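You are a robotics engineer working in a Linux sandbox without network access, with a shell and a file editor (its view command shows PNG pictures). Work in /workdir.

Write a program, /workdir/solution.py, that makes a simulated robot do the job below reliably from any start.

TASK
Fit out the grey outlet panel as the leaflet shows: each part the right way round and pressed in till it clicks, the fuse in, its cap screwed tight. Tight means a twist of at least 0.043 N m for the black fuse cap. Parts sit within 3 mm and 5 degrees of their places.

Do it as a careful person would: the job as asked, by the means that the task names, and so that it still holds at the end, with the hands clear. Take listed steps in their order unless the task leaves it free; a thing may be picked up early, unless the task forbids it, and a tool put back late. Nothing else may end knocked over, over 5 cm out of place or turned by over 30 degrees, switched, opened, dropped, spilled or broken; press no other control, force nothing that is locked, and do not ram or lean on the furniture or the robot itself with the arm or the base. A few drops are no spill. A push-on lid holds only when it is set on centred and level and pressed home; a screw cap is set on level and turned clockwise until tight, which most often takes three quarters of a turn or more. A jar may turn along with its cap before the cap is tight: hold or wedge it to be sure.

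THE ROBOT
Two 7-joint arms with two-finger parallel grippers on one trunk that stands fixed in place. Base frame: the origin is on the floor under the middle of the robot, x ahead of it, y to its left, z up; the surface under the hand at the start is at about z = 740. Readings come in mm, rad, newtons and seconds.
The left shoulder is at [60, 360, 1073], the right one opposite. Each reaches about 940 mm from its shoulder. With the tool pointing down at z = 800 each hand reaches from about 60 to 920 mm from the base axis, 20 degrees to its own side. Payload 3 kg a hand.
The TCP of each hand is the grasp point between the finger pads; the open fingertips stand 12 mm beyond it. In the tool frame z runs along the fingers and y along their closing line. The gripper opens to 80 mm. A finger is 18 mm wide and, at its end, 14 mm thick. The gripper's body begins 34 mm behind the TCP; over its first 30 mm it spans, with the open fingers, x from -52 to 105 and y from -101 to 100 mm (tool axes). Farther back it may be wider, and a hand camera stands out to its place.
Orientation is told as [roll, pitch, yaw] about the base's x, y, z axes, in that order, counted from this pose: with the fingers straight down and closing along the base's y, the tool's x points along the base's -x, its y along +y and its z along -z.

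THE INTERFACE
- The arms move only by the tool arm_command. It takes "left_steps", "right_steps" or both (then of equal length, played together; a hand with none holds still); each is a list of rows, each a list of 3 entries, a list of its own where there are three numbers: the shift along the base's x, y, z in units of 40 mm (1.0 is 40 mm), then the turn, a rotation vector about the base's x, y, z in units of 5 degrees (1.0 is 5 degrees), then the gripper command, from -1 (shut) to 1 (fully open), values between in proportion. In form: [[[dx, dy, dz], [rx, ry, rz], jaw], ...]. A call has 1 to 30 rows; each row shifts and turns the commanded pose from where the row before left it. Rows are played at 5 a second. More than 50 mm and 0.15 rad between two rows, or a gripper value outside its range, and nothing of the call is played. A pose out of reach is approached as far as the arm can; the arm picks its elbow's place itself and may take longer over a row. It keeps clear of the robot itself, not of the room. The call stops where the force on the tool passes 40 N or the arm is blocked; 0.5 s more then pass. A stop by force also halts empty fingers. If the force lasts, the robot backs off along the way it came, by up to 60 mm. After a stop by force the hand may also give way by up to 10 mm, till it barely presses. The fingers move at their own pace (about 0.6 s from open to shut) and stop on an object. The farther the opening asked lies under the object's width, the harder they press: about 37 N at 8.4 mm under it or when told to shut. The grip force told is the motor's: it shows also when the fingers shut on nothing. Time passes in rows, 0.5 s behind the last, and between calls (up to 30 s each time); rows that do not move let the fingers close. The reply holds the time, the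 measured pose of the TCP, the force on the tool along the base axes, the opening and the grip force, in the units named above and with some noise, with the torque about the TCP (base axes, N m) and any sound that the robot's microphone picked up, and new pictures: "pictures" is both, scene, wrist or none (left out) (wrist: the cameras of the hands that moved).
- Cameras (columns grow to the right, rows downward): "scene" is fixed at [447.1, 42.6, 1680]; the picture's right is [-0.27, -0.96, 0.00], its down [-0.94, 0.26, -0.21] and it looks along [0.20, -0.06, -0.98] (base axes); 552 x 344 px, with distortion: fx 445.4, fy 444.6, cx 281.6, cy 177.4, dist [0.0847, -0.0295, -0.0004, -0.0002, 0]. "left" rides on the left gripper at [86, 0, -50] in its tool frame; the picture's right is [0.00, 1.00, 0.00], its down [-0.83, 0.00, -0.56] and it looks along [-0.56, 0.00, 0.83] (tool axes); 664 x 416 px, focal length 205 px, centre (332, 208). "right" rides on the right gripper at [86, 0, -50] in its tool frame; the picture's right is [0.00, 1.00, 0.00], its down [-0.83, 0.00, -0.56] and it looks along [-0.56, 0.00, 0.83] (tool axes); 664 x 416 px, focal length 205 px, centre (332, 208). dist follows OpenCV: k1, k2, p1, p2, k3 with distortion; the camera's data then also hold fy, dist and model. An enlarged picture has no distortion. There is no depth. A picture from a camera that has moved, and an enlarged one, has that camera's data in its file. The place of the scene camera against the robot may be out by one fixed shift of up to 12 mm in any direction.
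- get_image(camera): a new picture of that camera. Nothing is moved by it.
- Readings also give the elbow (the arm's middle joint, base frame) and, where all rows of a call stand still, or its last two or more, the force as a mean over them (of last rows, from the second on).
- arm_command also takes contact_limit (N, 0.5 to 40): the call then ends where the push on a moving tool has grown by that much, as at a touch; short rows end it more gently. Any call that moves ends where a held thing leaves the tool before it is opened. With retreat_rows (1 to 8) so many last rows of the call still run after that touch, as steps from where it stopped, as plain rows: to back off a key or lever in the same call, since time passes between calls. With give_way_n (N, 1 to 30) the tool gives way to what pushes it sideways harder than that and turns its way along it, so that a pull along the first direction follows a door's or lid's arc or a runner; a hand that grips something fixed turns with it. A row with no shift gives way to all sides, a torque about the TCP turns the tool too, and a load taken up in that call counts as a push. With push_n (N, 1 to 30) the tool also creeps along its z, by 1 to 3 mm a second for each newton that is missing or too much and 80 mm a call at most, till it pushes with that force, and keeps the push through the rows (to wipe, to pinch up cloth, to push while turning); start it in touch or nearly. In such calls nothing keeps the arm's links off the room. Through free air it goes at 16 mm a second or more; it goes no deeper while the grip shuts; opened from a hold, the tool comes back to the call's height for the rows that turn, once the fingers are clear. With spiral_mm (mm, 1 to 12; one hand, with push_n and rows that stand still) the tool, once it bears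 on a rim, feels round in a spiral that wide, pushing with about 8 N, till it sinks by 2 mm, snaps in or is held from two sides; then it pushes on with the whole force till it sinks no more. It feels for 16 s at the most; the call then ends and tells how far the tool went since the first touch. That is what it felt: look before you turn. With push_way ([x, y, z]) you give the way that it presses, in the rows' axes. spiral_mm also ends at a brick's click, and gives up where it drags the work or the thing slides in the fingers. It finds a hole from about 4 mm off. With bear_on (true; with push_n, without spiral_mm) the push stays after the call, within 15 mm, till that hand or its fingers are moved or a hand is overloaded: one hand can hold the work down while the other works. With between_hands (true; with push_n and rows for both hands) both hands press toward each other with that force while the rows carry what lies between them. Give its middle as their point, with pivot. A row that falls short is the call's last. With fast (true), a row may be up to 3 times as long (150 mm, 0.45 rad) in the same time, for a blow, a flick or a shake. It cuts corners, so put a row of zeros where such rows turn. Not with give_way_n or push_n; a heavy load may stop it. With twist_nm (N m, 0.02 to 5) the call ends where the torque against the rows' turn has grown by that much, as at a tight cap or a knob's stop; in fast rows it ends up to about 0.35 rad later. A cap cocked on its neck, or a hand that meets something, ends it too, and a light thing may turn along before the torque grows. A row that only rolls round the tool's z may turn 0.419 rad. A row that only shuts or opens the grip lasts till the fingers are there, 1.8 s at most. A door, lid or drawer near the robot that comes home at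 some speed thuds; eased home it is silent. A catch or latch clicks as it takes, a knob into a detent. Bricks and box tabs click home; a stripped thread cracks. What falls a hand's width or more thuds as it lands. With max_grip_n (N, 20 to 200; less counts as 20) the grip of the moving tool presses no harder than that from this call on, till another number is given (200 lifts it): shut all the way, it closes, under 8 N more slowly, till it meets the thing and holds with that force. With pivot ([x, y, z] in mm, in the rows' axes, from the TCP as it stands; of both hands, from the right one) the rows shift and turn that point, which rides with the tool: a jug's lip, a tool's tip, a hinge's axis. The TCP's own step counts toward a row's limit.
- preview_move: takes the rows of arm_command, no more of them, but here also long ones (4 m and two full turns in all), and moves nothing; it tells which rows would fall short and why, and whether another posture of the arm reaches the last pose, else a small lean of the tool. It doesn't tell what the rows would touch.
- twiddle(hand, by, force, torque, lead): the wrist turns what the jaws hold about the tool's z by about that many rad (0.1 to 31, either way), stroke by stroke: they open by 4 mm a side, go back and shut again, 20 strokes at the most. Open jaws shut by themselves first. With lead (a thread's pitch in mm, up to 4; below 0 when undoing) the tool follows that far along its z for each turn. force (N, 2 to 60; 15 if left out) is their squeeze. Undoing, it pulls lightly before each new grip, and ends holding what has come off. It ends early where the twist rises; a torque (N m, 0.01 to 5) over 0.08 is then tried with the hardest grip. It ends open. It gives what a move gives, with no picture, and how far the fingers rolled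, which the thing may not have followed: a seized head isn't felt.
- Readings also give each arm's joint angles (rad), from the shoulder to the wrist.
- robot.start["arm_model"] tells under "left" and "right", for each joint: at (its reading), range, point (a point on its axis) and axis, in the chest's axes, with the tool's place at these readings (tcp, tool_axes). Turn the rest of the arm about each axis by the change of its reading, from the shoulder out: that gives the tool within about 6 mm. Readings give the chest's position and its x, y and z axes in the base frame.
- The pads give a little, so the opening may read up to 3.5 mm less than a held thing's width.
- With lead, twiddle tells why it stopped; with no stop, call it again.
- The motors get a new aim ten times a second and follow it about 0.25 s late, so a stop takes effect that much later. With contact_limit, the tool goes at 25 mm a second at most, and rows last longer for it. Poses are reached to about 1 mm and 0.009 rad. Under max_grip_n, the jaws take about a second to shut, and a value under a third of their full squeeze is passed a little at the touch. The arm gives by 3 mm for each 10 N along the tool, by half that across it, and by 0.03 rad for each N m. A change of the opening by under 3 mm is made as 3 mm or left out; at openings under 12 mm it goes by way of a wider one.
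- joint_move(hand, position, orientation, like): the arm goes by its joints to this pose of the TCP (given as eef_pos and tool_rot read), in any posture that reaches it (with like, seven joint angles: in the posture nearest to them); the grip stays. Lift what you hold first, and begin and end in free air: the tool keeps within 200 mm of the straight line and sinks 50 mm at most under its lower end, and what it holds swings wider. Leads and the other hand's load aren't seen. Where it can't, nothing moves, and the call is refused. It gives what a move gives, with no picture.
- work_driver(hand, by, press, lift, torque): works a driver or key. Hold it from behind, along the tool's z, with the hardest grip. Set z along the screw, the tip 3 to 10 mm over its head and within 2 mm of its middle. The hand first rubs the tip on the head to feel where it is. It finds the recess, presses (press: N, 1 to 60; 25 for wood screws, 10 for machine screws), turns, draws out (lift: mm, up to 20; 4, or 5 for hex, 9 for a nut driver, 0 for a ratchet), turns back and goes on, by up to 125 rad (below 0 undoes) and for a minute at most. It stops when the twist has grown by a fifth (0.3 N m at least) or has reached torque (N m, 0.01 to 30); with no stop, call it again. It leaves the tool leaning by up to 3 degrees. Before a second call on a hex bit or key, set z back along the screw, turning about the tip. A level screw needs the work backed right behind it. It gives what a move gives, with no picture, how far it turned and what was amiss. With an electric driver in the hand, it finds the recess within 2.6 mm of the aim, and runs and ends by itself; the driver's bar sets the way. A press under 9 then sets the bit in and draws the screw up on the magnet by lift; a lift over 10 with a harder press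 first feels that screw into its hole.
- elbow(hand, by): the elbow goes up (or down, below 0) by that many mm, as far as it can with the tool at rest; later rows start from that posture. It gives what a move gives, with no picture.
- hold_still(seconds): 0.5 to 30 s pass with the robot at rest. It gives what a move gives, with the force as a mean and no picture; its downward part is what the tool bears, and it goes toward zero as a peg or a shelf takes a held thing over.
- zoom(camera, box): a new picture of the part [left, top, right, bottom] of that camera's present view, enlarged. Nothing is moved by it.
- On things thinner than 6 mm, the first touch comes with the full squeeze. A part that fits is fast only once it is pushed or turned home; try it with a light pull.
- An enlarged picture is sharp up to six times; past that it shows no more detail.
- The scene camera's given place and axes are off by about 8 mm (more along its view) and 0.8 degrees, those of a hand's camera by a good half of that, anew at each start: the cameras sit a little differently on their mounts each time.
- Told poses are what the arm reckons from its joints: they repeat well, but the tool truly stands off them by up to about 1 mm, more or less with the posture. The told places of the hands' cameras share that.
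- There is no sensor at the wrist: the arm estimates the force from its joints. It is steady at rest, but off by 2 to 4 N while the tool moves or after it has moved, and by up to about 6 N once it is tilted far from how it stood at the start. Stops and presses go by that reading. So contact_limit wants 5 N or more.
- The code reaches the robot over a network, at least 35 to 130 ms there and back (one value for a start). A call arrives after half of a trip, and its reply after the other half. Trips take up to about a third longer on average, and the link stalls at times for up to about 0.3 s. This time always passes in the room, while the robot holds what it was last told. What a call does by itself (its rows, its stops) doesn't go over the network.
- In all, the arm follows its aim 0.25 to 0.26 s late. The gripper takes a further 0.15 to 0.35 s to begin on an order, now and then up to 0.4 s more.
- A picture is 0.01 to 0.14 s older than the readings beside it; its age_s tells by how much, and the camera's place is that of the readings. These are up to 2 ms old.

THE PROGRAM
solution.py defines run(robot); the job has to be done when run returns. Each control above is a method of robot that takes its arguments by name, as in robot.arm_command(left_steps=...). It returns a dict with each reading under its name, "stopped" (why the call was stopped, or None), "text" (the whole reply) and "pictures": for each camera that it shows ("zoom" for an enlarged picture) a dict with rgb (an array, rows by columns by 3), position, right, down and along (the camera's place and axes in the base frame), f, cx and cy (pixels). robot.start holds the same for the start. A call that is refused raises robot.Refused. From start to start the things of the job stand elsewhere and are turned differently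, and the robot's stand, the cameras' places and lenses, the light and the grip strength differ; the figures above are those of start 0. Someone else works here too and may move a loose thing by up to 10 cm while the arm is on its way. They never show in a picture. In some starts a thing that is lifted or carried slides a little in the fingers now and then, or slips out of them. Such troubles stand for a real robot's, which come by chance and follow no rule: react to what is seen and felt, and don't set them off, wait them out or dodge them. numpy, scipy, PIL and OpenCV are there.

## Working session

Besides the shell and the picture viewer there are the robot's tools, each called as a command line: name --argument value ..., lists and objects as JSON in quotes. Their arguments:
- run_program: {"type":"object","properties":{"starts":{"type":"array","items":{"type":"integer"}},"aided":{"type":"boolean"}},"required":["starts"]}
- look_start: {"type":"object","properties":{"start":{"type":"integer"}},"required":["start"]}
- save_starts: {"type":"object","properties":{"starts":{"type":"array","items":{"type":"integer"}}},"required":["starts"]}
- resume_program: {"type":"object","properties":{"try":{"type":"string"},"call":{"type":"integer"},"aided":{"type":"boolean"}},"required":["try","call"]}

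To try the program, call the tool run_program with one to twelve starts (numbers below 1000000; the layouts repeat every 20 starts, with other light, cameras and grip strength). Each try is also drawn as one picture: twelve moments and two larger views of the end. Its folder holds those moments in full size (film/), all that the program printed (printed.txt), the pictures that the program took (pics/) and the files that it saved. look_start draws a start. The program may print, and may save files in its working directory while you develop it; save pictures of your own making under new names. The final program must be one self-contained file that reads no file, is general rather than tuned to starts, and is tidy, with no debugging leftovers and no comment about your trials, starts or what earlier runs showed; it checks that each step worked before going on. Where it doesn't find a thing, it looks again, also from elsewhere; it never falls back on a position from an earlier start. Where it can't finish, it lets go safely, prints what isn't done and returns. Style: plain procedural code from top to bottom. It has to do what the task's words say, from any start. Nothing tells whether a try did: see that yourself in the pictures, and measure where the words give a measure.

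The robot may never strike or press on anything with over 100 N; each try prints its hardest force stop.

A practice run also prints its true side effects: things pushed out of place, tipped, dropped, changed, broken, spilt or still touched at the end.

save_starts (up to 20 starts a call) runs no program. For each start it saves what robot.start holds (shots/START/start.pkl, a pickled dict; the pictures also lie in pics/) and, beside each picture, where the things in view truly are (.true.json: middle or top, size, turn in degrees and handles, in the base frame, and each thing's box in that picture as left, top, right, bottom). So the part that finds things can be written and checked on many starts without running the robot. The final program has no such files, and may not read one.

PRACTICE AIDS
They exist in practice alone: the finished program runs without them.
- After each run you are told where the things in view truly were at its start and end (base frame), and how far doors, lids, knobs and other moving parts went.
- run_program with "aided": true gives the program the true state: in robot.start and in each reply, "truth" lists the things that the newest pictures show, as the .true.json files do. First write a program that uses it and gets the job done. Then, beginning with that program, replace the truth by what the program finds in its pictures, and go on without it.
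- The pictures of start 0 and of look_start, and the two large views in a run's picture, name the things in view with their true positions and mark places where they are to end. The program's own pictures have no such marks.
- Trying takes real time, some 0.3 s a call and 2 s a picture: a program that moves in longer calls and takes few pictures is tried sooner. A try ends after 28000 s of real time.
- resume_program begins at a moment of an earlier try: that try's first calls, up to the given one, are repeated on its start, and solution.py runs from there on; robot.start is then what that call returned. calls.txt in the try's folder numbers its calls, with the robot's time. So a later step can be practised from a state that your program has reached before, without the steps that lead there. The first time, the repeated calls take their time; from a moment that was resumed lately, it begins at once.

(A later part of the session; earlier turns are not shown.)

```bash
cd /workdir && cat dev/p3_robot.py dev/p9_run.py; cat dev/ed.py dev/log.sh dev/build.sh
```

```text
# ---------------------------------------------------------------- moving the hands

class Trouble(Exception):
    """A step did not go as planned."""


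class OutOfReach(Trouble):
    """An arm cannot get to a pose from its present posture."""


def tool_pose(job, hand):
    pose = shift(*job.now[f"{hand}_eef_pos"])
    pose[:3, :3] = Rotation.from_euler("xyz", job.now[f"{hand}_tool_rot"]).as_matrix()
    return pose @ DOWN


def opening(job, hand):
    return job.now[f"{hand}_opening"]


def note_reply(job, reply):
    job.now = reply
    job.clicked |= any(line.startswith("heard") and ("snap" in line or "click" in line)
                       for line in reply["text"].splitlines())
    return reply["stopped"]


def play(job, hand, steps, **options):
    """Plays (shift, turn) steps in mm and degrees; returns why they were stopped, if they were.

    The tool rests a little off its commanded pose, so that pose is reckoned from the steps and only
    drawn towards the readings.
    """
    jaw, aim, stopped = job.jaws[hand] / 40 - 1, job.aims[hand], None
    rows = [[[float(v) / 40 for v in way], [float(v) / 5 for v in spin], jaw] for way, spin in steps]
    for first in range(0, len(rows), 30):
        stopped = note_reply(job, job.robot.arm_command(**{f"{hand}_steps": rows[first:first + 30]}, **options))
        if stopped:
            break
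    for way, spin in steps:
        aim = nudged(aim, aim[:3, 3], np.eye(3), np.array([*way, *spin]))
    now = tool_pose(job, hand)
    share = 1.0 if stopped or "push_n" in options or apart(aim, now) > 1.5 else 0.3
    change = np.array([*(now[:3, 3] - aim[:3, 3]), *rotation_between(aim, now)])
    job.aims[hand] = nudged(aim, aim[:3, 3], np.eye(3), share * change)
    if stopped and "left the tool" in stopped:
        raise Trouble(f"the part slipped out of the {hand} hand")
    return stopped


def still(count):
    return [((0, 0, 0), (0, 0, 0))] * count


def set_jaws(job, hand, width, **options):
    job.jaws[hand] = float(np.clip(width, 0, 80))
    play(job, hand, still(4), **options)


def wrist_yaw(job, hand, pose):
    """The tool's yaw, counted through the range of the wrist, and how far that is from mid-range."""
    _, _, z, w = Rotation.from_matrix((pose @ DOWN)[:3, :3]).as_quat()
    middle = heading(pose[:3, 3] - job.shoulders[hand]) - 45 * SIDE[hand]
    twist = wrap(2 * np.degrees(np.arctan2(z, w)) - middle)
    return middle + twist, twist


def spare_reach(job, hand, pose):
    """The least of the margins that an arm has at a pose: in reach, in the wrist's bend and turn, to the other hand."""
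    x, y, z = apply(inverse(pose), job.shoulders[hand]) + (0, 0, WRIST_BACK)
    stretch = np.hypot(np.hypot(x, y) - WRIST_ASIDE, z)
    forearm = np.arccos(min(1.0, (stretch ** 2 + FOREARM ** 2 - UPPER_ARM ** 2) / (2 * stretch * FOREARM)))
    bend = np.degrees(np.arccos(-z / stretch) - forearm) - FOREARM_KINK
    room = np.linalg.norm((pose - parking_pose(job, other_hand(hand)))[:2, 3]) - 260
    return min(705 - stretch, stretch - 250, 8 * (bend + 3), 155 - abs(wrist_yaw(job, hand, pose)[1]), room)


def path(job, hand, start, goal, pace):
    """Poses from start to goal, at most pace mm apart, turning the way that the wrist can go."""
    first, last = wrist_yaw(job, hand, start)[0], wrist_yaw(job, hand, goal)[0]
    lean = rotation_between(turn(z=-first) @ start, turn(z=-last) @ goal)
    way = goal[:3, 3] - start[:3, 3]
    count = 1 + int(max(np.linalg.norm(way) / pace, (abs(last - first) + np.linalg.norm(lean)) / 7.5))
    poses = []
    for share in np.linspace(0, 1, count + 1):
        pose = turn(z=first + share * (last - first)) @ turn(*(share * lean)) @ turn(z=-first) @ start
        pose[:3, 3] = start[:3, 3] + share * way
        poses.append(pose)
    return poses


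def steps_through(job, hand, goals, pace):
    steps, start = [], job.aims[hand]
    for goal in goals:
        poses = path(job, hand, start, goal, pace)
        steps += [(b[:3, 3] - a[:3, 3], rotation_between(a, b)) for a, b in zip(poses, poses[1:])]
        start = goal
    return steps


def apart(first, second):
    """How far two poses are apart, with one degree counting as a millimetre."""
    return max(np.linalg.norm(first[:3, 3] - second[:3, 3]), np.linalg.norm(rotation_between(first, second)))


def miss(job, hand, goal):
    return apart(tool_pose(job, hand), goal)


def move(job, hand, *goals, within=2.5, pace=40.0):
    """Moves through free air along straight lines and trims the last pose."""
    for _ in range(4):
        stopped = play(job, hand, steps_through(job, hand, goals, pace) + still(1))
        if stopped:
            raise Trouble(f"the {hand} hand was stopped: {stopped}")
        goals = goals[-1:]
        if miss(job, hand, goals[0]) < within:
            return
    if miss(job, hand, goals[0]) > 3:
        raise OutOfReach(f"the {hand} hand cannot get to {goals[0][:3, 3].round()}")


def home_in(job, hand, goal, way):
    """Comes to a pose from way (a vector) off it, in stages that each correct the last one's miss."""
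    for share in (1.0, 0.6, 0.3, 0.0):
        move(job, hand, shift(*share * np.asarray(way)) @ goal, pace=8)


def creep(job, hand, goal, pace=2.5):
    """Moves slowly till the pose is reached or something is touched; returns the distance left."""
    play(job, hand, steps_through(job, hand, [goal], pace) + still(1), contact_limit=7)
    return np.linalg.norm(goal[:3, 3] - tool_pose(job, hand)[:3, 3])


def thing(kind, pose, score=1.0):
    if kind == FUSE and pose[2, 2] < -0.5:
        pose = pose @ shift(*2 * MODELS[FUSE]["middle"]) @ turn(x=180)
    return {"kind": kind, "pose": pose, "solid": moved(HULLS[kind], pose), "score": score}


def forget(job, *things):
    job.loose = [other for other in job.loose if all(other is not gone for gone in things)]


def fixtures(job):
    """The solids of the jig, of the parts fitted so far and of the leaflet."""
    bodies = [] if job.panel is None else [moved(solid(corners), job.panel) for corners in JIG]
    bodies += [part["solid"] for part in job.fitted]
    return bodies + ([job.leaflet] if job.leaflet else [])


def obstacles(job, but=None):
    return fixtures(job) + [other["solid"] for other in job.loose if other is not but]


@functools.cache
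def hand_shape(width):
    return edge_model(fingers(width) + HAND_BODY, spacing=5.0)


def clearance(pose, width, bodies, load=np.empty((0, 3))):
    """The least gap between these solids and a hand at this pose, with its load's points (tool frame)."""
    if not bodies:
        return np.inf
    shape = hand_shape(round(width))
    points = apply(pose, np.vstack([shape["points"], shape["corners"], load]))
    corners = apply(inverse(pose), np.vstack([body["corners"] for body in bodies]))
    return min(min(outside(body, points).min() for body in bodies),
               min(outside(body, corners).min() for body in shape["solids"]))


def at_height(pose, z):
    return shift(z=max(0.0, z - pose[2, 3])) @ pose


def travel(job, hand, goal, within=2.5):
    """Takes a hand to a pose: up as far as the things in between need, across, and down."""
    start, held = tool_pose(job, hand), job.held[hand]
    load = apply(held["pose"], MODELS[held["kind"]]["points"][::5]) if held else np.empty((0, 3))
    width, bodies = max(opening(job, hand), job.jaws[hand]), obstacles(job)
    for z in np.arange(min(start[2, 3], goal[2, 3]), 1120, 8.0):
        across = path(job, hand, at_height(start, z), at_height(goal, z), 15.0)
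        if all(clearance(pose, width, bodies, load) > 9 for pose in across):
            break
    move(job, hand, across[0], across[-1], goal, within=within, pace=25.0 if held else 40.0)


def swing(job, hand, goal, posture):
    """Takes a hand through free air to a pose by its joints, into a posture like this; returns whether it could."""
    angles = Rotation.from_matrix((goal @ DOWN)[:3, :3]).as_euler("xyz").tolist()
    try:
        reply = job.robot.joint_move(hand=hand, position=goal[:3, 3].tolist(), orientation=angles, like=posture)
    except job.robot.Refused:
        return False
    stopped = note_reply(job, reply)
    job.aims[hand] = tool_pose(job, hand)
    if stopped:
        raise Trouble(f"the {hand} hand was stopped: {stopped}")
    return miss(job, hand, goal) < 10


def unroll(job, hand):
    """Rolls the tool about its axis till the wrist's last joint is at mid-range."""
    middle = np.mean(job.robot.start["arm_model"][hand]["range"][6])
    angle = SIDE[hand] * np.degrees(job.now[f"{hand}_joint angles"][6] - middle)
    count = 1 + int(abs(angle) / 20)
    play(job, hand, [((0, 0, 0), job.aims[hand][:3, 2] * angle / count)] * count + still(1))


def parking_pose(job, hand):
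    return shift(380, 420 * SIDE[hand], job.table + 290) @ DOWN


def park(job, hand):
    """Takes a hand out of the way, and unwinds its arm if it has twisted."""
    goal = parking_pose(job, hand)
    if miss(job, hand, goal) > 10:
        with suppress(OutOfReach):
            travel(job, hand, goal, within=40)
    twisted = np.abs(job.now[f"{hand}_joint angles"])[[0, 2, 4]].max() > 0.75 or miss(job, hand, goal) > 40
    if twisted and tool_pose(job, hand)[2, 3] > job.table + 170:
        swing(job, hand, goal, EASY_POSTURE)


def other_hand(hand):
    return HANDS[hand == "left"]


# ---------------------------------------------------------------- taking pictures

def told_camera(picture):
    pose = shift(*picture["position"])
    axes = np.column_stack([picture["right"], picture["down"], picture["along"]])
    pose[:3, :3] = Rotation.from_matrix(axes).as_matrix()
    return pose


def make_view(picture, camera, **more):
    return add_edges({"rgb": np.asarray(picture["rgb"]), "camera": camera, "f": picture["f"],
                      "centre": np.array([picture["cx"], picture["cy"]]) - 0.5, **more})


def hand_view(job, hand, picture):
    tool = told_camera(picture) @ inverse(job.told_mounts[hand])
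    in_sight = [moved(solid(corners), tool) for corners in fingers(opening(job, hand))]
    return make_view(picture, tool @ job.mounts[hand], hand=hand, tool=tool, fingers=in_sight)


def zoom_on(job, name, camera, points, margin):
    """An enlarged picture of these points, with a margin in mm round them."""
    whole = job.robot.start["pictures"][name]
    full = np.array(np.shape(whole["rgb"])[1::-1])
    pixels = project({"camera": camera, "f": whole["f"], "centre": np.array([whole["cx"], whole["cy"]])},
                     np.vstack([points + step for step in margin * np.vstack([np.eye(3), -np.eye(3)])]))
    low, high = pixels.min(axis=0), pixels.max(axis=0)
    size = full * np.clip(((high - low) / full).max(), 1 / 6, 0.95)
    corner = np.clip((low + high - size) / 2, 0, full - size)
    return job.robot.zoom(camera=name, box=[int(v) for v in (*corner, *(corner + size))])["pictures"]["zoom"]


def wide_view(job, hand):
    return hand_view(job, hand, job.robot.get_image(camera=hand)["pictures"][hand])


def close_view(job, hand, points, margin):
    return hand_view(job, hand, zoom_on(job, hand, tool_pose(job, hand) @ job.mounts[hand], points, margin))


def scene_view(job, points):
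    """An enlarged view of these points from the fixed camera, with both hands out of the way."""
    for hand in HANDS:
        park(job, hand)
    picture = zoom_on(job, "scene", told_camera(job.robot.start["pictures"]["scene"]), points, 45)
    return make_view(picture, told_camera(picture), fingers=[], points=points)


# ---------------------------------------------------------------- the job

def begin(robot):
    start = robot.start
    job = SimpleNamespace(robot=robot, now=start, clicked=False, table=TABLE_Z, panel=None, leaflet=None, loose=[],
                          fitted=[], failed_grasps=[], aims={}, jaws={}, held={}, shoulders={}, told_mounts={},
                          mounts={})
    for hand in HANDS:
        job.aims[hand], job.jaws[hand], job.held[hand] = tool_pose(job, hand), 80.0, None
        job.shoulders[hand] = np.array(start["chest position"]) + start["arm_model"][hand]["point"][0]
        job.told_mounts[hand] = inverse(tool_pose(job, hand)) @ told_camera(start["pictures"][hand])
    return job


def free_hands(job):
    """Sets down what a hand still holds, or opens it, and takes both hands out of the way."""
    for hand in sorted(HANDS, key=lambda hand: job.held[hand] is not None):
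        for attempt in range(3):
            with suppress(Trouble, job.robot.Refused):
                if job.held[hand] and not job.held[other_hand(hand)]:
                    creep(job, hand, shift(z=25) @ tool_pose(job, hand), pace=5)
                    if attempt and opening(job, hand) > 2:
                        park(job, hand)
                    if opening(job, hand) > 2:
                        put_down(job, hand)
                    job.held[hand] = None
        with suppress(Trouble, job.robot.Refused):
            if job.held[hand] or tool_pose(job, hand)[2, 3] < job.table + 200:
                let_go(job, hand, rise=60)
            park(job, hand)


def get_ready(job):
    """Finds the panel, calibrates the hand cameras on it and finds the parts; returns whether that worked."""
    for attempt in range(4):
        try:
            job.mounts = dict(job.told_mounts)
            views = overviews(job, nudge=20 * attempt)
            find_panel(job, views)
            for hand in HANDS:
                calibrate(job, hand)
            survey(job, views)
            return True
        except (Trouble, job.robot.Refused) as trouble:
            print(f"Looking round: {trouble}")
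            free_hands(job)
    return False


def find_again(job, kind, before, nudge):
    """Seeks the parts of a kind anew: on the mat, then wherever one may have fallen, then among the others."""
    forget(job, *(other for other in job.loose if other["kind"] in (kind, BLOCK if kind == FUSE else kind)))
    views = overviews(job, nudge)
    puzzles = survey(job, views)
    if missing(job, kind):
        for spot in (changed_spots(job, before) + puzzles)[:4]:
            if missing(job, kind):
                locate(job, kind, spot)
    if missing(job, kind):
        job.loose = []
        survey(job, views)


def recover(job, kind, seat, before, nudge):
    """Goes on with a step after trouble, from wherever its part is now."""
    hand, height = HANDS[int((job.panel @ seat)[1, 3] < 0)], None
    with suppress(Trouble):
        target, height = look_at_seat(job, hand, kind, seat)
    if height is None:
        find_again(job, kind, before, nudge)
    elif kind in PRESS or height < (6.0 if kind == CAP else 1.5):
        return fasten(job, hand, kind, seat, target)
    else:
        forget(job, *(other for other in job.loose if other["kind"] == kind))
        job.loose.append(thing(kind, shift(z=height) @ target))
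    return fit_part(job, kind, seat)


def do_step(job, kind, seat):
    """Does one step of the leaflet, with further attempts after any trouble; returns whether it is done."""
    before, job.clicked = None, False
    for attempt in range(10):
        try:
            if before is None:
                before = scene_view(job, np.vstack([body["corners"] for body in stands(job)]))
                fit_part(job, kind, seat)
            else:
                recover(job, kind, seat, before, nudge=20 * (attempt % 4))
            job.fitted.append(thing(kind, seat_on(job.panel, seat)))
            return True
        except (Trouble, job.robot.Refused) as trouble:
            print(f"The {kind}: {trouble}")
            free_hands(job)
    return False


def run(robot):
    job = begin(robot)
    if get_ready(job):
        for kind, seat in SEATS:
            if not do_step(job, kind, seat):
                break
    free_hands(job)
    left = [kind for kind, _ in SEATS[len(job.fitted):]]
    print(f"Not fitted: {', '.join(left)}." if left else "The panel is fitted out.")
def sub(f,a,b):
    s=open('/workdir/dev/'+f).read(); assert s.count(a)==1,(f,a,s.count(a)); open('/workdir/dev/'+f,'w').write(s.replace(a,b))
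def fn(f,name,new):
    import re
    s=open('/workdir/dev/'+f).read()
    m=re.search(r'^(@functools.cache\n)?def %s\(.*?(?=^\n\n\S|\Z)'%name,s,re.S|re.M); assert m,name
    open('/workdir/dev/'+f,'w').write(s[:m.start()]+new.lstrip('\n')+s[m.end()+(2 if not new and m.end()<len(s) else 0):])
#!/bin/bash
cut -c1-${W:-200} /workdir/runs/$1*/log.txt | sed 's/up \[[-0. ]*1\.\]//g' | grep -v -E "${X:-zzzz}"
#!/bin/bash
cd /workdir; cat dev/p[0-9]_*.py > solution.py; [ "$1" = final ] || cat dev/hook.py $1 >> solution.py; python3 -c "import solution" && wc -l solution.py; rm -rf __pycache__
```

```bash
cd /workdir && cat dev/p5_handle.py dev/hook.py dev/lib.py; ls runs | tail -30
```

```text
# ---------------------------------------------------------------- taking and passing parts

# Heights in a part's frame: where the fingertips end when it is held for fitting, and how far
# the fingers of a hand may reach that holds it from behind to pass it on.
TIPS_AT = {MAINS: -1.5, USB: -2.5, ROCKER: -3.0, SOCKET: 4.0, FUSE: 22.0, CAP: 8.0}
TAIL_ENDS = {MAINS: -5.5, USB: -6.0, ROCKER: -6.5, SOCKET: -8.0, FUSE: 18.0, CAP: 5.5}


def grip_width(kind, grip, margin=0.0):
    """How wide a part is between the fingers, given its pose in the tool frame."""
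    points = apply(grip, MODELS[kind]["points"])
    between = points[(np.abs(points[:, 0]) < 9 + margin) & (points[:, 2] < TIP + margin)]
    return np.ptp(between[:, 1]) if len(between) else 0.0


def grasps(part, table):
    """The (tool pose, use, cost) that can take a part: to fit it, to pass it on, or only to move it."""
    kind, pose = part["kind"], part["pose"]
    axis, corners = pose[:3, 2], part["solid"]["corners"]
    floor = max(corners[:, 2].min(), table)

    def tool_at(tips, yaw, offset=0.0, lean=0.0):
        z = max(tips[2], floor + (1.2 if kind == FUSE else 2.0) + 9 * abs(np.sin(np.radians(lean))))
        return shift(*tips[:2], z) @ turn(z=yaw) @ shift(x=offset) @ turn(y=lean) @ shift(z=TIP) @ DOWN

    if abs(axis[2]) > 0.8:
        tips = apply(pose, (0, 0, TIPS_AT[kind] if axis[2] > 0 else TAIL_ENDS[kind]))
        yaws = heading(pose[:3, 0]) + np.arange(0, 360, 15 if kind in ROUND else 90)
        slant = np.degrees(np.cross((0, 0, axis[2]), axis)) if abs(axis[2]) < 0.995 else np.zeros(3)
        for yaw in yaws:
            tool = nudged(tool_at(tips, yaw), tips, np.eye(3), np.array([0, 0, 0, *slant]))
            yield tool, "fit" if axis[2] > 0 else "pass", 0.0
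    else:
        yield tool_at(apply(pose, (0, 0, TAIL_ENDS[kind] - 9)) - (0, 0, 8), heading(axis)), "pass", 0.0
        tips = apply(pose, MODELS[kind]["middle"]) - (0, 0, 8)
        yaws = heading(axis) + np.arange(0, 360, 90)
    for yaw in yaws:
        limit = np.ptp(apply(turn(z=-yaw), corners)[:, 0]) / 2 - 3
        offsets = limit * np.array([0, 0.5, -0.5, 1, -1]) if limit > 2 else [0.0]
        for offset, lean, rise in itertools.product(offsets, (0, 12, -12, 24, -24), (0, 2, 5, 9)):
            tool = shift(z=rise) @ tool_at(tips, yaw, offset, lean)
            if tool[2, 3] - TIP < corners[:, 2].max() - 3:
                yield tool, "move", 60 + abs(lean) + abs(offset) + 4 * rise


def fitting_pose(kind, grip, seat):
    """The tool's pose when a part with this grip is at its seat; round parts leave the yaw at zero."""
    tool = seat @ inverse(grip)
    if kind in ROUND:
        tool = seat @ turn(z=90 - heading(tool[:3, 1])) @ inverse(grip)
    return tool


def fitting_ease(job, hand, kind, grip, seat):
    """How much room the arm has to fit a part with this grip; below 0 it cannot."""
    tool = fitting_pose(kind, grip, seat)
    return min(spare_reach(job, hand, tool), 4 * (15 - angle_between(tool[:3, 2], (0, 0, -1))))


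def choose_grasp(job, part, seat):
    """The best (hand, tool pose, opening, use) for taking a part."""
    kind, bodies, best_cost, best = part["kind"], obstacles(job, but=part), np.inf, None
    for tool, use, cost in sorted(grasps(part, job.table), key=lambda grasp: grasp[2]):
        if cost > best_cost + 18:
            break
        grip, way_in = inverse(tool) @ part["pose"], [tool @ shift(z=-back) for back in (0, 25, 55)]
        for spare, needed, penalty in ((15, 8, 0), (13, 4, 10), (9, 2, 35), (6, 1, 90), (4, 0, 150)):
            width = grip_width(kind, grip, 2) + spare
            if width <= 80 and all(clearance(pose, width, bodies) > needed for pose in way_in):
                break
        else:
            continue
        if apply(tool, hand_shape(round(width))["corners"])[:, 2].min() < job.table + 0.5:
            continue
        if use == "fit" and kind not in ROUND and (abs(grip[1, 0]) > 0.7) == (kind == MAINS):
            penalty += 20
        for hand in HANDS:
            ease = min(spare_reach(job, hand, pose) for pose in way_in)
            if use == "fit":
                ease = min(ease, fitting_ease(job, hand, kind, grip, seat))
            total = cost + penalty - 0.3 * min(ease, 60) + 0.01 * np.linalg.norm(tool[:3, 3] - job.shoulders[hand])
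            total += sum(45 if apart(tool, pose) < 20 else 15 for other, pose in job.failed_grasps
                         if other == hand and np.linalg.norm((tool - pose)[:3, 3]) < 30)
            if ease > 0 and total < best_cost:
                best_cost, best = total, (hand, tool, width, use)
    if best is None:
        raise Trouble(f"no hand can get at the {kind}")
    return best


def look_again(job, hand, part):
    """The present pose of a loose part, as this hand sees it from where it is."""
    kind, pose, blockers = part["kind"], part["pose"], obstacles(job, but=part)
    model, standing = MODELS[kind], abs(pose[2, 2]) > 0.8
    view = close_view(job, hand, apply(pose, model["corners"]), 10)
    if kind == FUSE and standing:
        pose, support = fit_standing_fuse(pose, view, blockers)
    else:
        centre, yaws = apply(pose, model["middle"]), (0,) if standing and kind in ROUND else (-8, -4, 0, 4, 8)
        poses = [shift(*centre) @ turn(z=yaw) @ shift(*-centre) @ pose for yaw in yaws]
        pose, support = best_fit(model, view, poses, grid(6, 0.75), 0.7, (2, 2, 0.8, 0.3, 0.3, 3), blockers)
    if support < 0.55:
        forget(job, part)
        raise Trouble(f"the {kind} is no longer where it was seen")
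    return right_way_round(kind, pose, view, blockers)


def close_on(job, hand, kind, pose):
    """Shuts the fingers on a part at this pose and checks that they stop at its width."""
    grip = inverse(tool_pose(job, hand)) @ pose
    width = grip_width(kind, grip)
    set_jaws(job, hand, 0, max_grip_n=25 if kind == FUSE else 200)
    if not 0.7 * width - 2 < opening(job, hand) < width + 2.5:
        raise Trouble(f"the fingers stopped at {opening(job, hand):.0f} mm, not on the {kind}")
    job.held[hand] = {"kind": kind, "pose": shift(y=-apply(grip, MODELS[kind]["middle"])[1]) @ grip}


def check_grip(job, hand):
    """Measures how the part really sits between the fingers."""
    held = job.held[hand]
    kind, model, blockers = held["kind"], MODELS[held["kind"]], obstacles(job)
    view = close_view(job, hand, apply(tool_pose(job, hand) @ held["pose"], model["corners"]), 7)
    tool, axes = view["tool"], view["tool"][:3, :3]
    pose, support = refine(model, tool @ held["pose"], [view], (2, 1, 1, 1, 1, 1), axes, blockers=blockers)
    if support < 0.85:
        poses = [tool @ shift(z=6) @ turn(y=tilt) @ shift(z=-6) @ held["pose"] for tilt in range(-30, 31, 3)]
        slid = best_fit(model, view, poses, grid(9, 1, axes.T[::2]), 0.7, (3, 1, 3, 1, 3, 1), blockers, axes)
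        if slid[1] > support + 0.12:
            pose, support = slid
    if support < 0.4 or opening(job, hand) < 2:
        raise Trouble(f"the {kind} is not seen in the {hand} hand")
    held["pose"] = inverse(tool) @ right_way_round(kind, pose, view, blockers)


def take(job, hand, part, planned, width):
    """Lifts a part with this grasp; returns False, without touching it, if it lies too far from where it was seen."""
    kind = part["kind"]
    park(job, other_hand(hand))
    job.jaws[hand] = width
    travel(job, hand, planned @ shift(z=-55))
    pose = look_again(job, hand, part)
    tool = turn(z=rotation_between(part["pose"], pose)[2]) @ planned
    tool[:3, 3] = apply(pose @ inverse(part["pose"]), planned[:3, 3])
    part.update(thing(kind, pose))
    if apart(tool, planned) > 3.5:
        return False
    move(job, hand, tool @ shift(z=-45))
    if any(creep(job, hand, tool @ shift(z=-back), pace=5) > 2.5 for back in (22, 0)):
        raise Trouble(f"the fingers met something on their way down to the {kind}")
    close_on(job, hand, kind, part["pose"])
    forget(job, part)
    move(job, hand, shift(z=45) @ tool_pose(job, hand), pace=12)
    check_grip(job, hand)
    return True


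def pick(job, part, seat):
    """Picks a loose part up; returns the hand and what its grip is good for."""
    for _ in range(3):
        hand, tool, width, use = choose_grasp(job, part, seat)
        try:
            if take(job, hand, part, tool, width):
                return hand, use
        except Trouble:
            job.failed_grasps.append((hand, tool))
            raise
    raise Trouble(f"the {part['kind']} does not stay in one place")


def free_spot(job, x, y, reach):
    """A point of the mat near (x, y) with room all round."""
    points = grid(reach, 10) + (x, y, job.table + 5)
    room = np.min([outside(body, points) for body in obstacles(job)], axis=0)
    return points[np.argmax(np.minimum(room, 70) - 0.15 * np.linalg.norm(points[:, :2] - (x, y), axis=1))] - (0, 0, 5)


def let_go(job, hand, rise=45.0):
    """Opens the fingers a little, if they are shut, and draws them straight back."""
    job.held[hand] = None
    if job.jaws[hand] == 0:
        set_jaws(job, hand, opening(job, hand) + 8)
    move(job, hand, tool_pose(job, hand) @ shift(z=-rise), within=4, pace=15)


def put_down(job, hand):
    """Sets the held part on a free spot that both hands can reach."""
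    kind, grip = job.held[hand]["kind"], job.held[hand]["pose"]
    spot, width, bodies = free_spot(job, 480, 120 * SIDE[hand], reach=100), opening(job, hand) + 8, obstacles(job)
    spins = range(0, 360, 5) if kind in ROUND else (0,)
    steepest = min((rest @ turn(z=spin) @ inverse(grip) for rest in RESTS[kind] for spin in spins),
                   key=lambda pose: pose[2, 2])
    tool = max((shift(*spot) @ turn(z=yaw - heading(steepest[:3, 1])) @ steepest for yaw in (90, 0, 180, 270)),
               key=lambda pose: min(10, spare_reach(job, hand, pose), clearance(pose, width, bodies)))
    park(job, other_hand(hand))
    travel(job, hand, shift(z=25) @ tool)
    creep(job, hand, shift(z=-0.5) @ tool)
    let_go(job, hand)
    job.loose.append(thing(kind, tool @ grip))


def held_from_behind(held):
    """Whether the fingers leave the front of the part free for the other hand."""
    pads = apply(inverse(held["pose"]), box((-9, 9), (0,), (TIP, -8)))
    return pads[:, 2].max() < TIPS_AT[held["kind"]] - 1 and held["pose"][2, 2] > -0.3


def hand_over(job, giver):
    """Passes a part that is held from behind to the other hand, which takes it along its axis."""
    taker, held, side = other_hand(giver), job.held[giver], SIDE[giver]
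    kind, model = held["kind"], MODELS[held["kind"]]

    def taking_pose(pose, giving):
        yaw = heading(-pose[:3, :3].T @ giving[:3, 1]) - 90
        return pose @ shift(z=TIPS_AT[kind] + TIP) @ turn(z=yaw if kind in ROUND else 90 * round(yaw / 90)) @ DOWN

    tilt = angle_between(taking_pose(held["pose"], np.eye(4))[:3, 2], (0, 0, 1)) / 2
    upright = turn(z=-side * 90) @ DOWN
    lowest = apply(turn(x=-side * tilt) @ upright, hand_shape(0)["corners"])[:, 2].min()
    place = shift(*free_spot(job, 470, 0, reach=50) + (0, 0, 75 - lowest))
    giving = place @ turn(x=-side * tilt) @ upright
    travel(job, giver, place @ upright, within=10)
    if not swing(job, giver, giving, FACING_POSTURE):
        move(job, giver, giving, pace=25)
    check_grip(job, giver)
    pose = tool_pose(job, giver) @ held["pose"]
    taking = taking_pose(pose, giving)
    job.jaws[taker] = grip_width(kind, inverse(taking) @ pose, 0.5) + 14
    if not swing(job, taker, taking @ shift(z=-150), FACING_POSTURE):
        travel(job, taker, taking @ shift(z=-150), within=5)
    move(job, taker, taking @ shift(z=-35))
    view = close_view(job, taker, apply(pose, model["corners"]), 8)
    blockers = [moved(solid(corners), tool_pose(job, giver)) for corners in fingers(opening(job, giver))]
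    pose = search(model, view, [pose], grid(5, 0.7, taking[:3, :2].T), 0.6, blockers)[0][1]
    pose, support = refine(model, pose, [view], (2, 2, 1, 1.5, 1.5, 1.5), taking[:3, :3], 1.5, blockers)
    if support < 0.4:
        raise Trouble(f"the {taker} hand does not see the {kind} in the {giver} hand")
    taking = taking_pose(pose, giving)
    home_in(job, taker, taking @ shift(z=-12), -16 * taking[:3, 2])
    if creep(job, taker, taking) > 3:
        raise Trouble(f"the {taker} hand met something before it reached the {kind}")
    close_on(job, taker, kind, pose)
    let_go(job, giver, rise=110)
    swing(job, giver, parking_pose(job, giver), EASY_POSTURE)
    park(job, giver)
    check_grip(job, taker)
    return taker


def fetch(job, kind, seat):
    """Gets a part of this kind into a hand, held so that it can be fitted; returns the hand."""
    for _ in range(5):
        parts = sorted((part for part in job.loose if part["kind"] == kind), key=lambda part: -part["score"])
        if not parts:
            raise Trouble(f"no loose {kind} was found")
        nearest = min(parts[:needed(job, kind)], key=lambda part: np.linalg.norm(part["pose"][:3, 3] - seat[:3, 3]))
        hand, use = pick(job, nearest, seat)
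        if use == "pass" and held_from_behind(job.held[hand]):
            hand = hand_over(job, hand)
        if use != "move" and fitting_ease(job, hand, kind, job.held[hand]["pose"], seat) > 0:
            return hand
        put_down(job, hand)
    raise Trouble(f"no grip was found that lets the {kind} be fitted")


# ======== development hooks ========
import pickle, time as _t, os
np.set_printoptions(precision=2, suppress=True, linewidth=200)
_D = {'n': 0, 'job': None, 't0': _t.time()}
def _log(*a):
    j = _D['job']
    print('[%4.0f %5.1f v%d]' % (_t.time() - _D['t0'], j.now['time_s'] if j else 0, _D['n']), *a, flush=True)
def _p(pose):
    return '(%.1f %.1f %.1f yaw %.1f up %s)' % (*pose[:3, 3], heading(pose[:3, 0]), pose[:3, 2].round(3))
def _wrap(name, after=None, before=None):
    if name not in globals(): return
    f = globals()[name]
    def g(*a, **k):
        if before: before(*a, **k)
        try:
            r = f(*a, **k)
        except Trouble as e:
            if not getattr(e, 'logged', 0): _log('TROUBLE in', name, e, [_t_(_D['job'], h) for h in HANDS]); e.logged = 1
            raise
        if after: after(r, *a, **k)
        return r
    globals()[name] = g
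def _mv(v, *a, **k):
    _D['n'] += 1; v['n'] = _D['n']
    d = {k: v[k] for k in ('hand', 'tool', 'camera', 'f', 'centre', 'n') if k in v}; d['opening'] = opening(_D['job'], v['hand']) if 'hand' in v else 0
    pickle.dump(d, open('v%03d.pkl' % v['n'], 'wb'))
    cv2.imwrite('v%03d.png' % v['n'], v['rgb'][:, :, ::-1])
_wrap('make_view', _mv)
class _Count:
    def __init__(s, robot): s.r = robot; s.n = 0; s.start = robot.start; s.Refused = robot.Refused
    def __getattr__(s, name):
        f = getattr(s.r, name)
        def g(**k):
            s.n += 1
            try: return f(**k)
            except s.Refused as e: _log('REFUSED', name, e); raise
        return g
def _bg(j, r): _D.update(job=j); j.robot = _Count(r)
_wrap('begin', _bg)
def _step(job, kind, seat):
    _log('STEP', len(job.fitted), kind, 'call', job.robot.n)
    pickle.dump(({k: v for k, v in vars(job).items() if k != 'robot'}, job.robot.start, job.robot.n), open('step%d.pkl' % len(job.fitted), 'wb'))
_wrap('do_step', None, _step)
def _cal(r, job, hand):
    d = inverse(job.told_mounts[hand]) @ job.mounts[hand]
    _log('cal', hand, d[:3, 3], rotation_between(np.eye(4), d), 'panel', _p(job.panel))
    pickle.dump({k: v for k, v in vars(job).items() if k not in ('robot', 'now')}, open('job.pkl', 'wb'))
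_wrap('calibrate', _cal)
_wrap('find_panel', lambda r, job, v: _log('panel', _p(job.panel)))
_wrap('find_leaflet', lambda r, job, f: _log('leaflet', None if r is None else r['corners'][:, :3].round(0).tolist()))
_wrap('identify', lambda r, job, view, spot, c, reach: _log('identify', np.round(spot), len(c), round(reach), '%.2f' % r['score'], r['kind'], _p(r['pose'])))
_wrap('changed_spots', lambda r, *a: _log('changed', r))
_wrap('locate', lambda r, job, kind, spot: _log('locate', spot, job.loose[-1]['kind'], '%.2f' % job.loose[-1]['score'], _p(job.loose[-1]['pose'])) if job.loose else _log('locate none'))
_wrap('park', lambda r, job, hand: _S.get('q') and _log('unwound', hand, _S['q'], job.now[hand + '_joint angles']), lambda job, hand: _S.update(q=None))
_wrap('travel', lambda r, job, hand, *a, **k: _S.update(q=job.now[hand + '_joint angles'] if np.abs(job.now[hand + '_joint angles'])[[0, 2, 4]].max() > 0.8 else None))
_wrap('fit_standing_fuse', lambda r, *a: _log('fuse', '%.2f' % r[1], _p(r[0])))
def _nr(r, job, reply):
    extra = [l[:150] for l in reply['text'].split('\n') if not l.startswith(('left', 'right', 'chest', 'time_s', 'stops so', 'stopped in')) and l.strip()]
    for h in HANDS:
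        q = reply[h + '_joint angles']
        if q[5] < 0.12 and np.abs(np.array(q) - _S.get('q' + h, 0)).max() > 0.15: _S['q' + h] = np.array(q); _log('   WRIST', h, q, _t_(job, h)[:60])
    if extra or r: _log('   reply', r and r[:110], extra)
_wrap('note_reply', _nr)
_S = {}
def _rf(r, model, pose, views, *a, **k): _S['support'] = r[1]
_wrap('refine', _rf); _wrap('best_fit', lambda r, *a, **k: _S.update(support=r[1]))
_wrap('right_way_round', lambda r, k, p, *a: (_S.update(support=_S['keep']), r is not p and _log('flipped')), lambda *a: _S.update(keep=_S.get('support')))
def _t_(job, hand): return _p(tool_pose(job, hand) @ DOWN) + ' open %.1f F %s' % (opening(job, hand), np.array(job.now[hand + '_wrist_force']))
_wrap('choose_grasp', lambda r, job, part, seat: _log('grasp', part['kind'], r[0], r[3], _p(r[1] @ DOWN), 'open %.0f gap %.1f' % (r[2], clearance(r[1], r[2], obstacles(job, but=part))), 'reach %.0f' % spare_reach(job, r[0], r[1])))
_wrap('look_again', lambda r, job, hand, part: _log('again %.2f' % _S['support'], _p(r), 'was', _p(part['pose'])))
_wrap('close_on', lambda r, job, hand, kind, pose: _log('closed', _t_(job, hand), 'grip', _p(DOWN @ job.held[hand]['pose'])))
_wrap('check_grip', lambda r, job, hand: _log('grip %.2f' % _S['support'], _p(DOWN @ job.held[hand]['pose'])))
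_wrap('creep', lambda r, job, hand, goal, **k: r > 1.2 and _log('creep left %.1f' % r, 'off', tool_pose(job, hand)[:3, 3] - goal[:3, 3], _t_(job, hand)))
_wrap('fit_panel', lambda r, job, hand, *a: _log('panel %.2f' % _S['support'], hand, _p(r)))
_wrap('insert', lambda r, job, hand, seat: _log('inserted', _t_(job, hand), 'part-seat', (tool_pose(job, hand) @ job.held[hand]['pose'])[:3, 3] - r[:3, 3]))
_wrap('look_at_seat', lambda r, job, hand, kind, seat: _log('height', kind, r[1] and round(r[1], 2), '%.2f' % _S['support']))
_wrap('put_down', lambda r, job, hand: _log('put down', _p(job.loose[-1]['pose'])))
def _pl(r, job, hand, steps, **o):
    if 'push_n' in o: _log('push', o, _t_(job, hand))
_wrap('play', _pl)
def _mvv(r, job, hand, *goals, within=2.5, **k):
    if 0: _log('trim', tool_pose(job, hand)[:3, 3] - goals[-1][:3, 3], rotation_between(goals[-1], tool_pose(job, hand)))
_wrap('move', _mvv)

import builtins as _b, sys as _sys
_out = open('log.txt', 'w')
def _log(*a):
    j = _D['job']
    _b.print('[%4.0f %5.1f v%d]' % (_t.time() - _D['t0'], j.now['time_s'] if j else 0, _D['n']), *a, flush=True, file=_out)
def print(*a):
    _log('PRINT', *a); _b.print(*a)
import os,sys,pickle,glob,time
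for f in sorted(glob.glob('/workdir/dev/p[0-9]_*.py'))+['/workdir/dev/dbg.py']: exec(compile(open(f).read(),f,'exec'))
np.set_printoptions(precision=2,suppress=True,linewidth=200)
036_start23
036_start24
036_start25
036_start29
036_start33
036_start36
036_start39
037_start26
037_start27
037_start28
037_start30
037_start31
037_start32
037_start34
037_start35
037_start37
037_start38
037_start41
037_start45
038_start30
039_start30
040_start30
041_start30
042_start30
043_start30
044_start30
045_start30
046_start30
047_start30
048_start30
```

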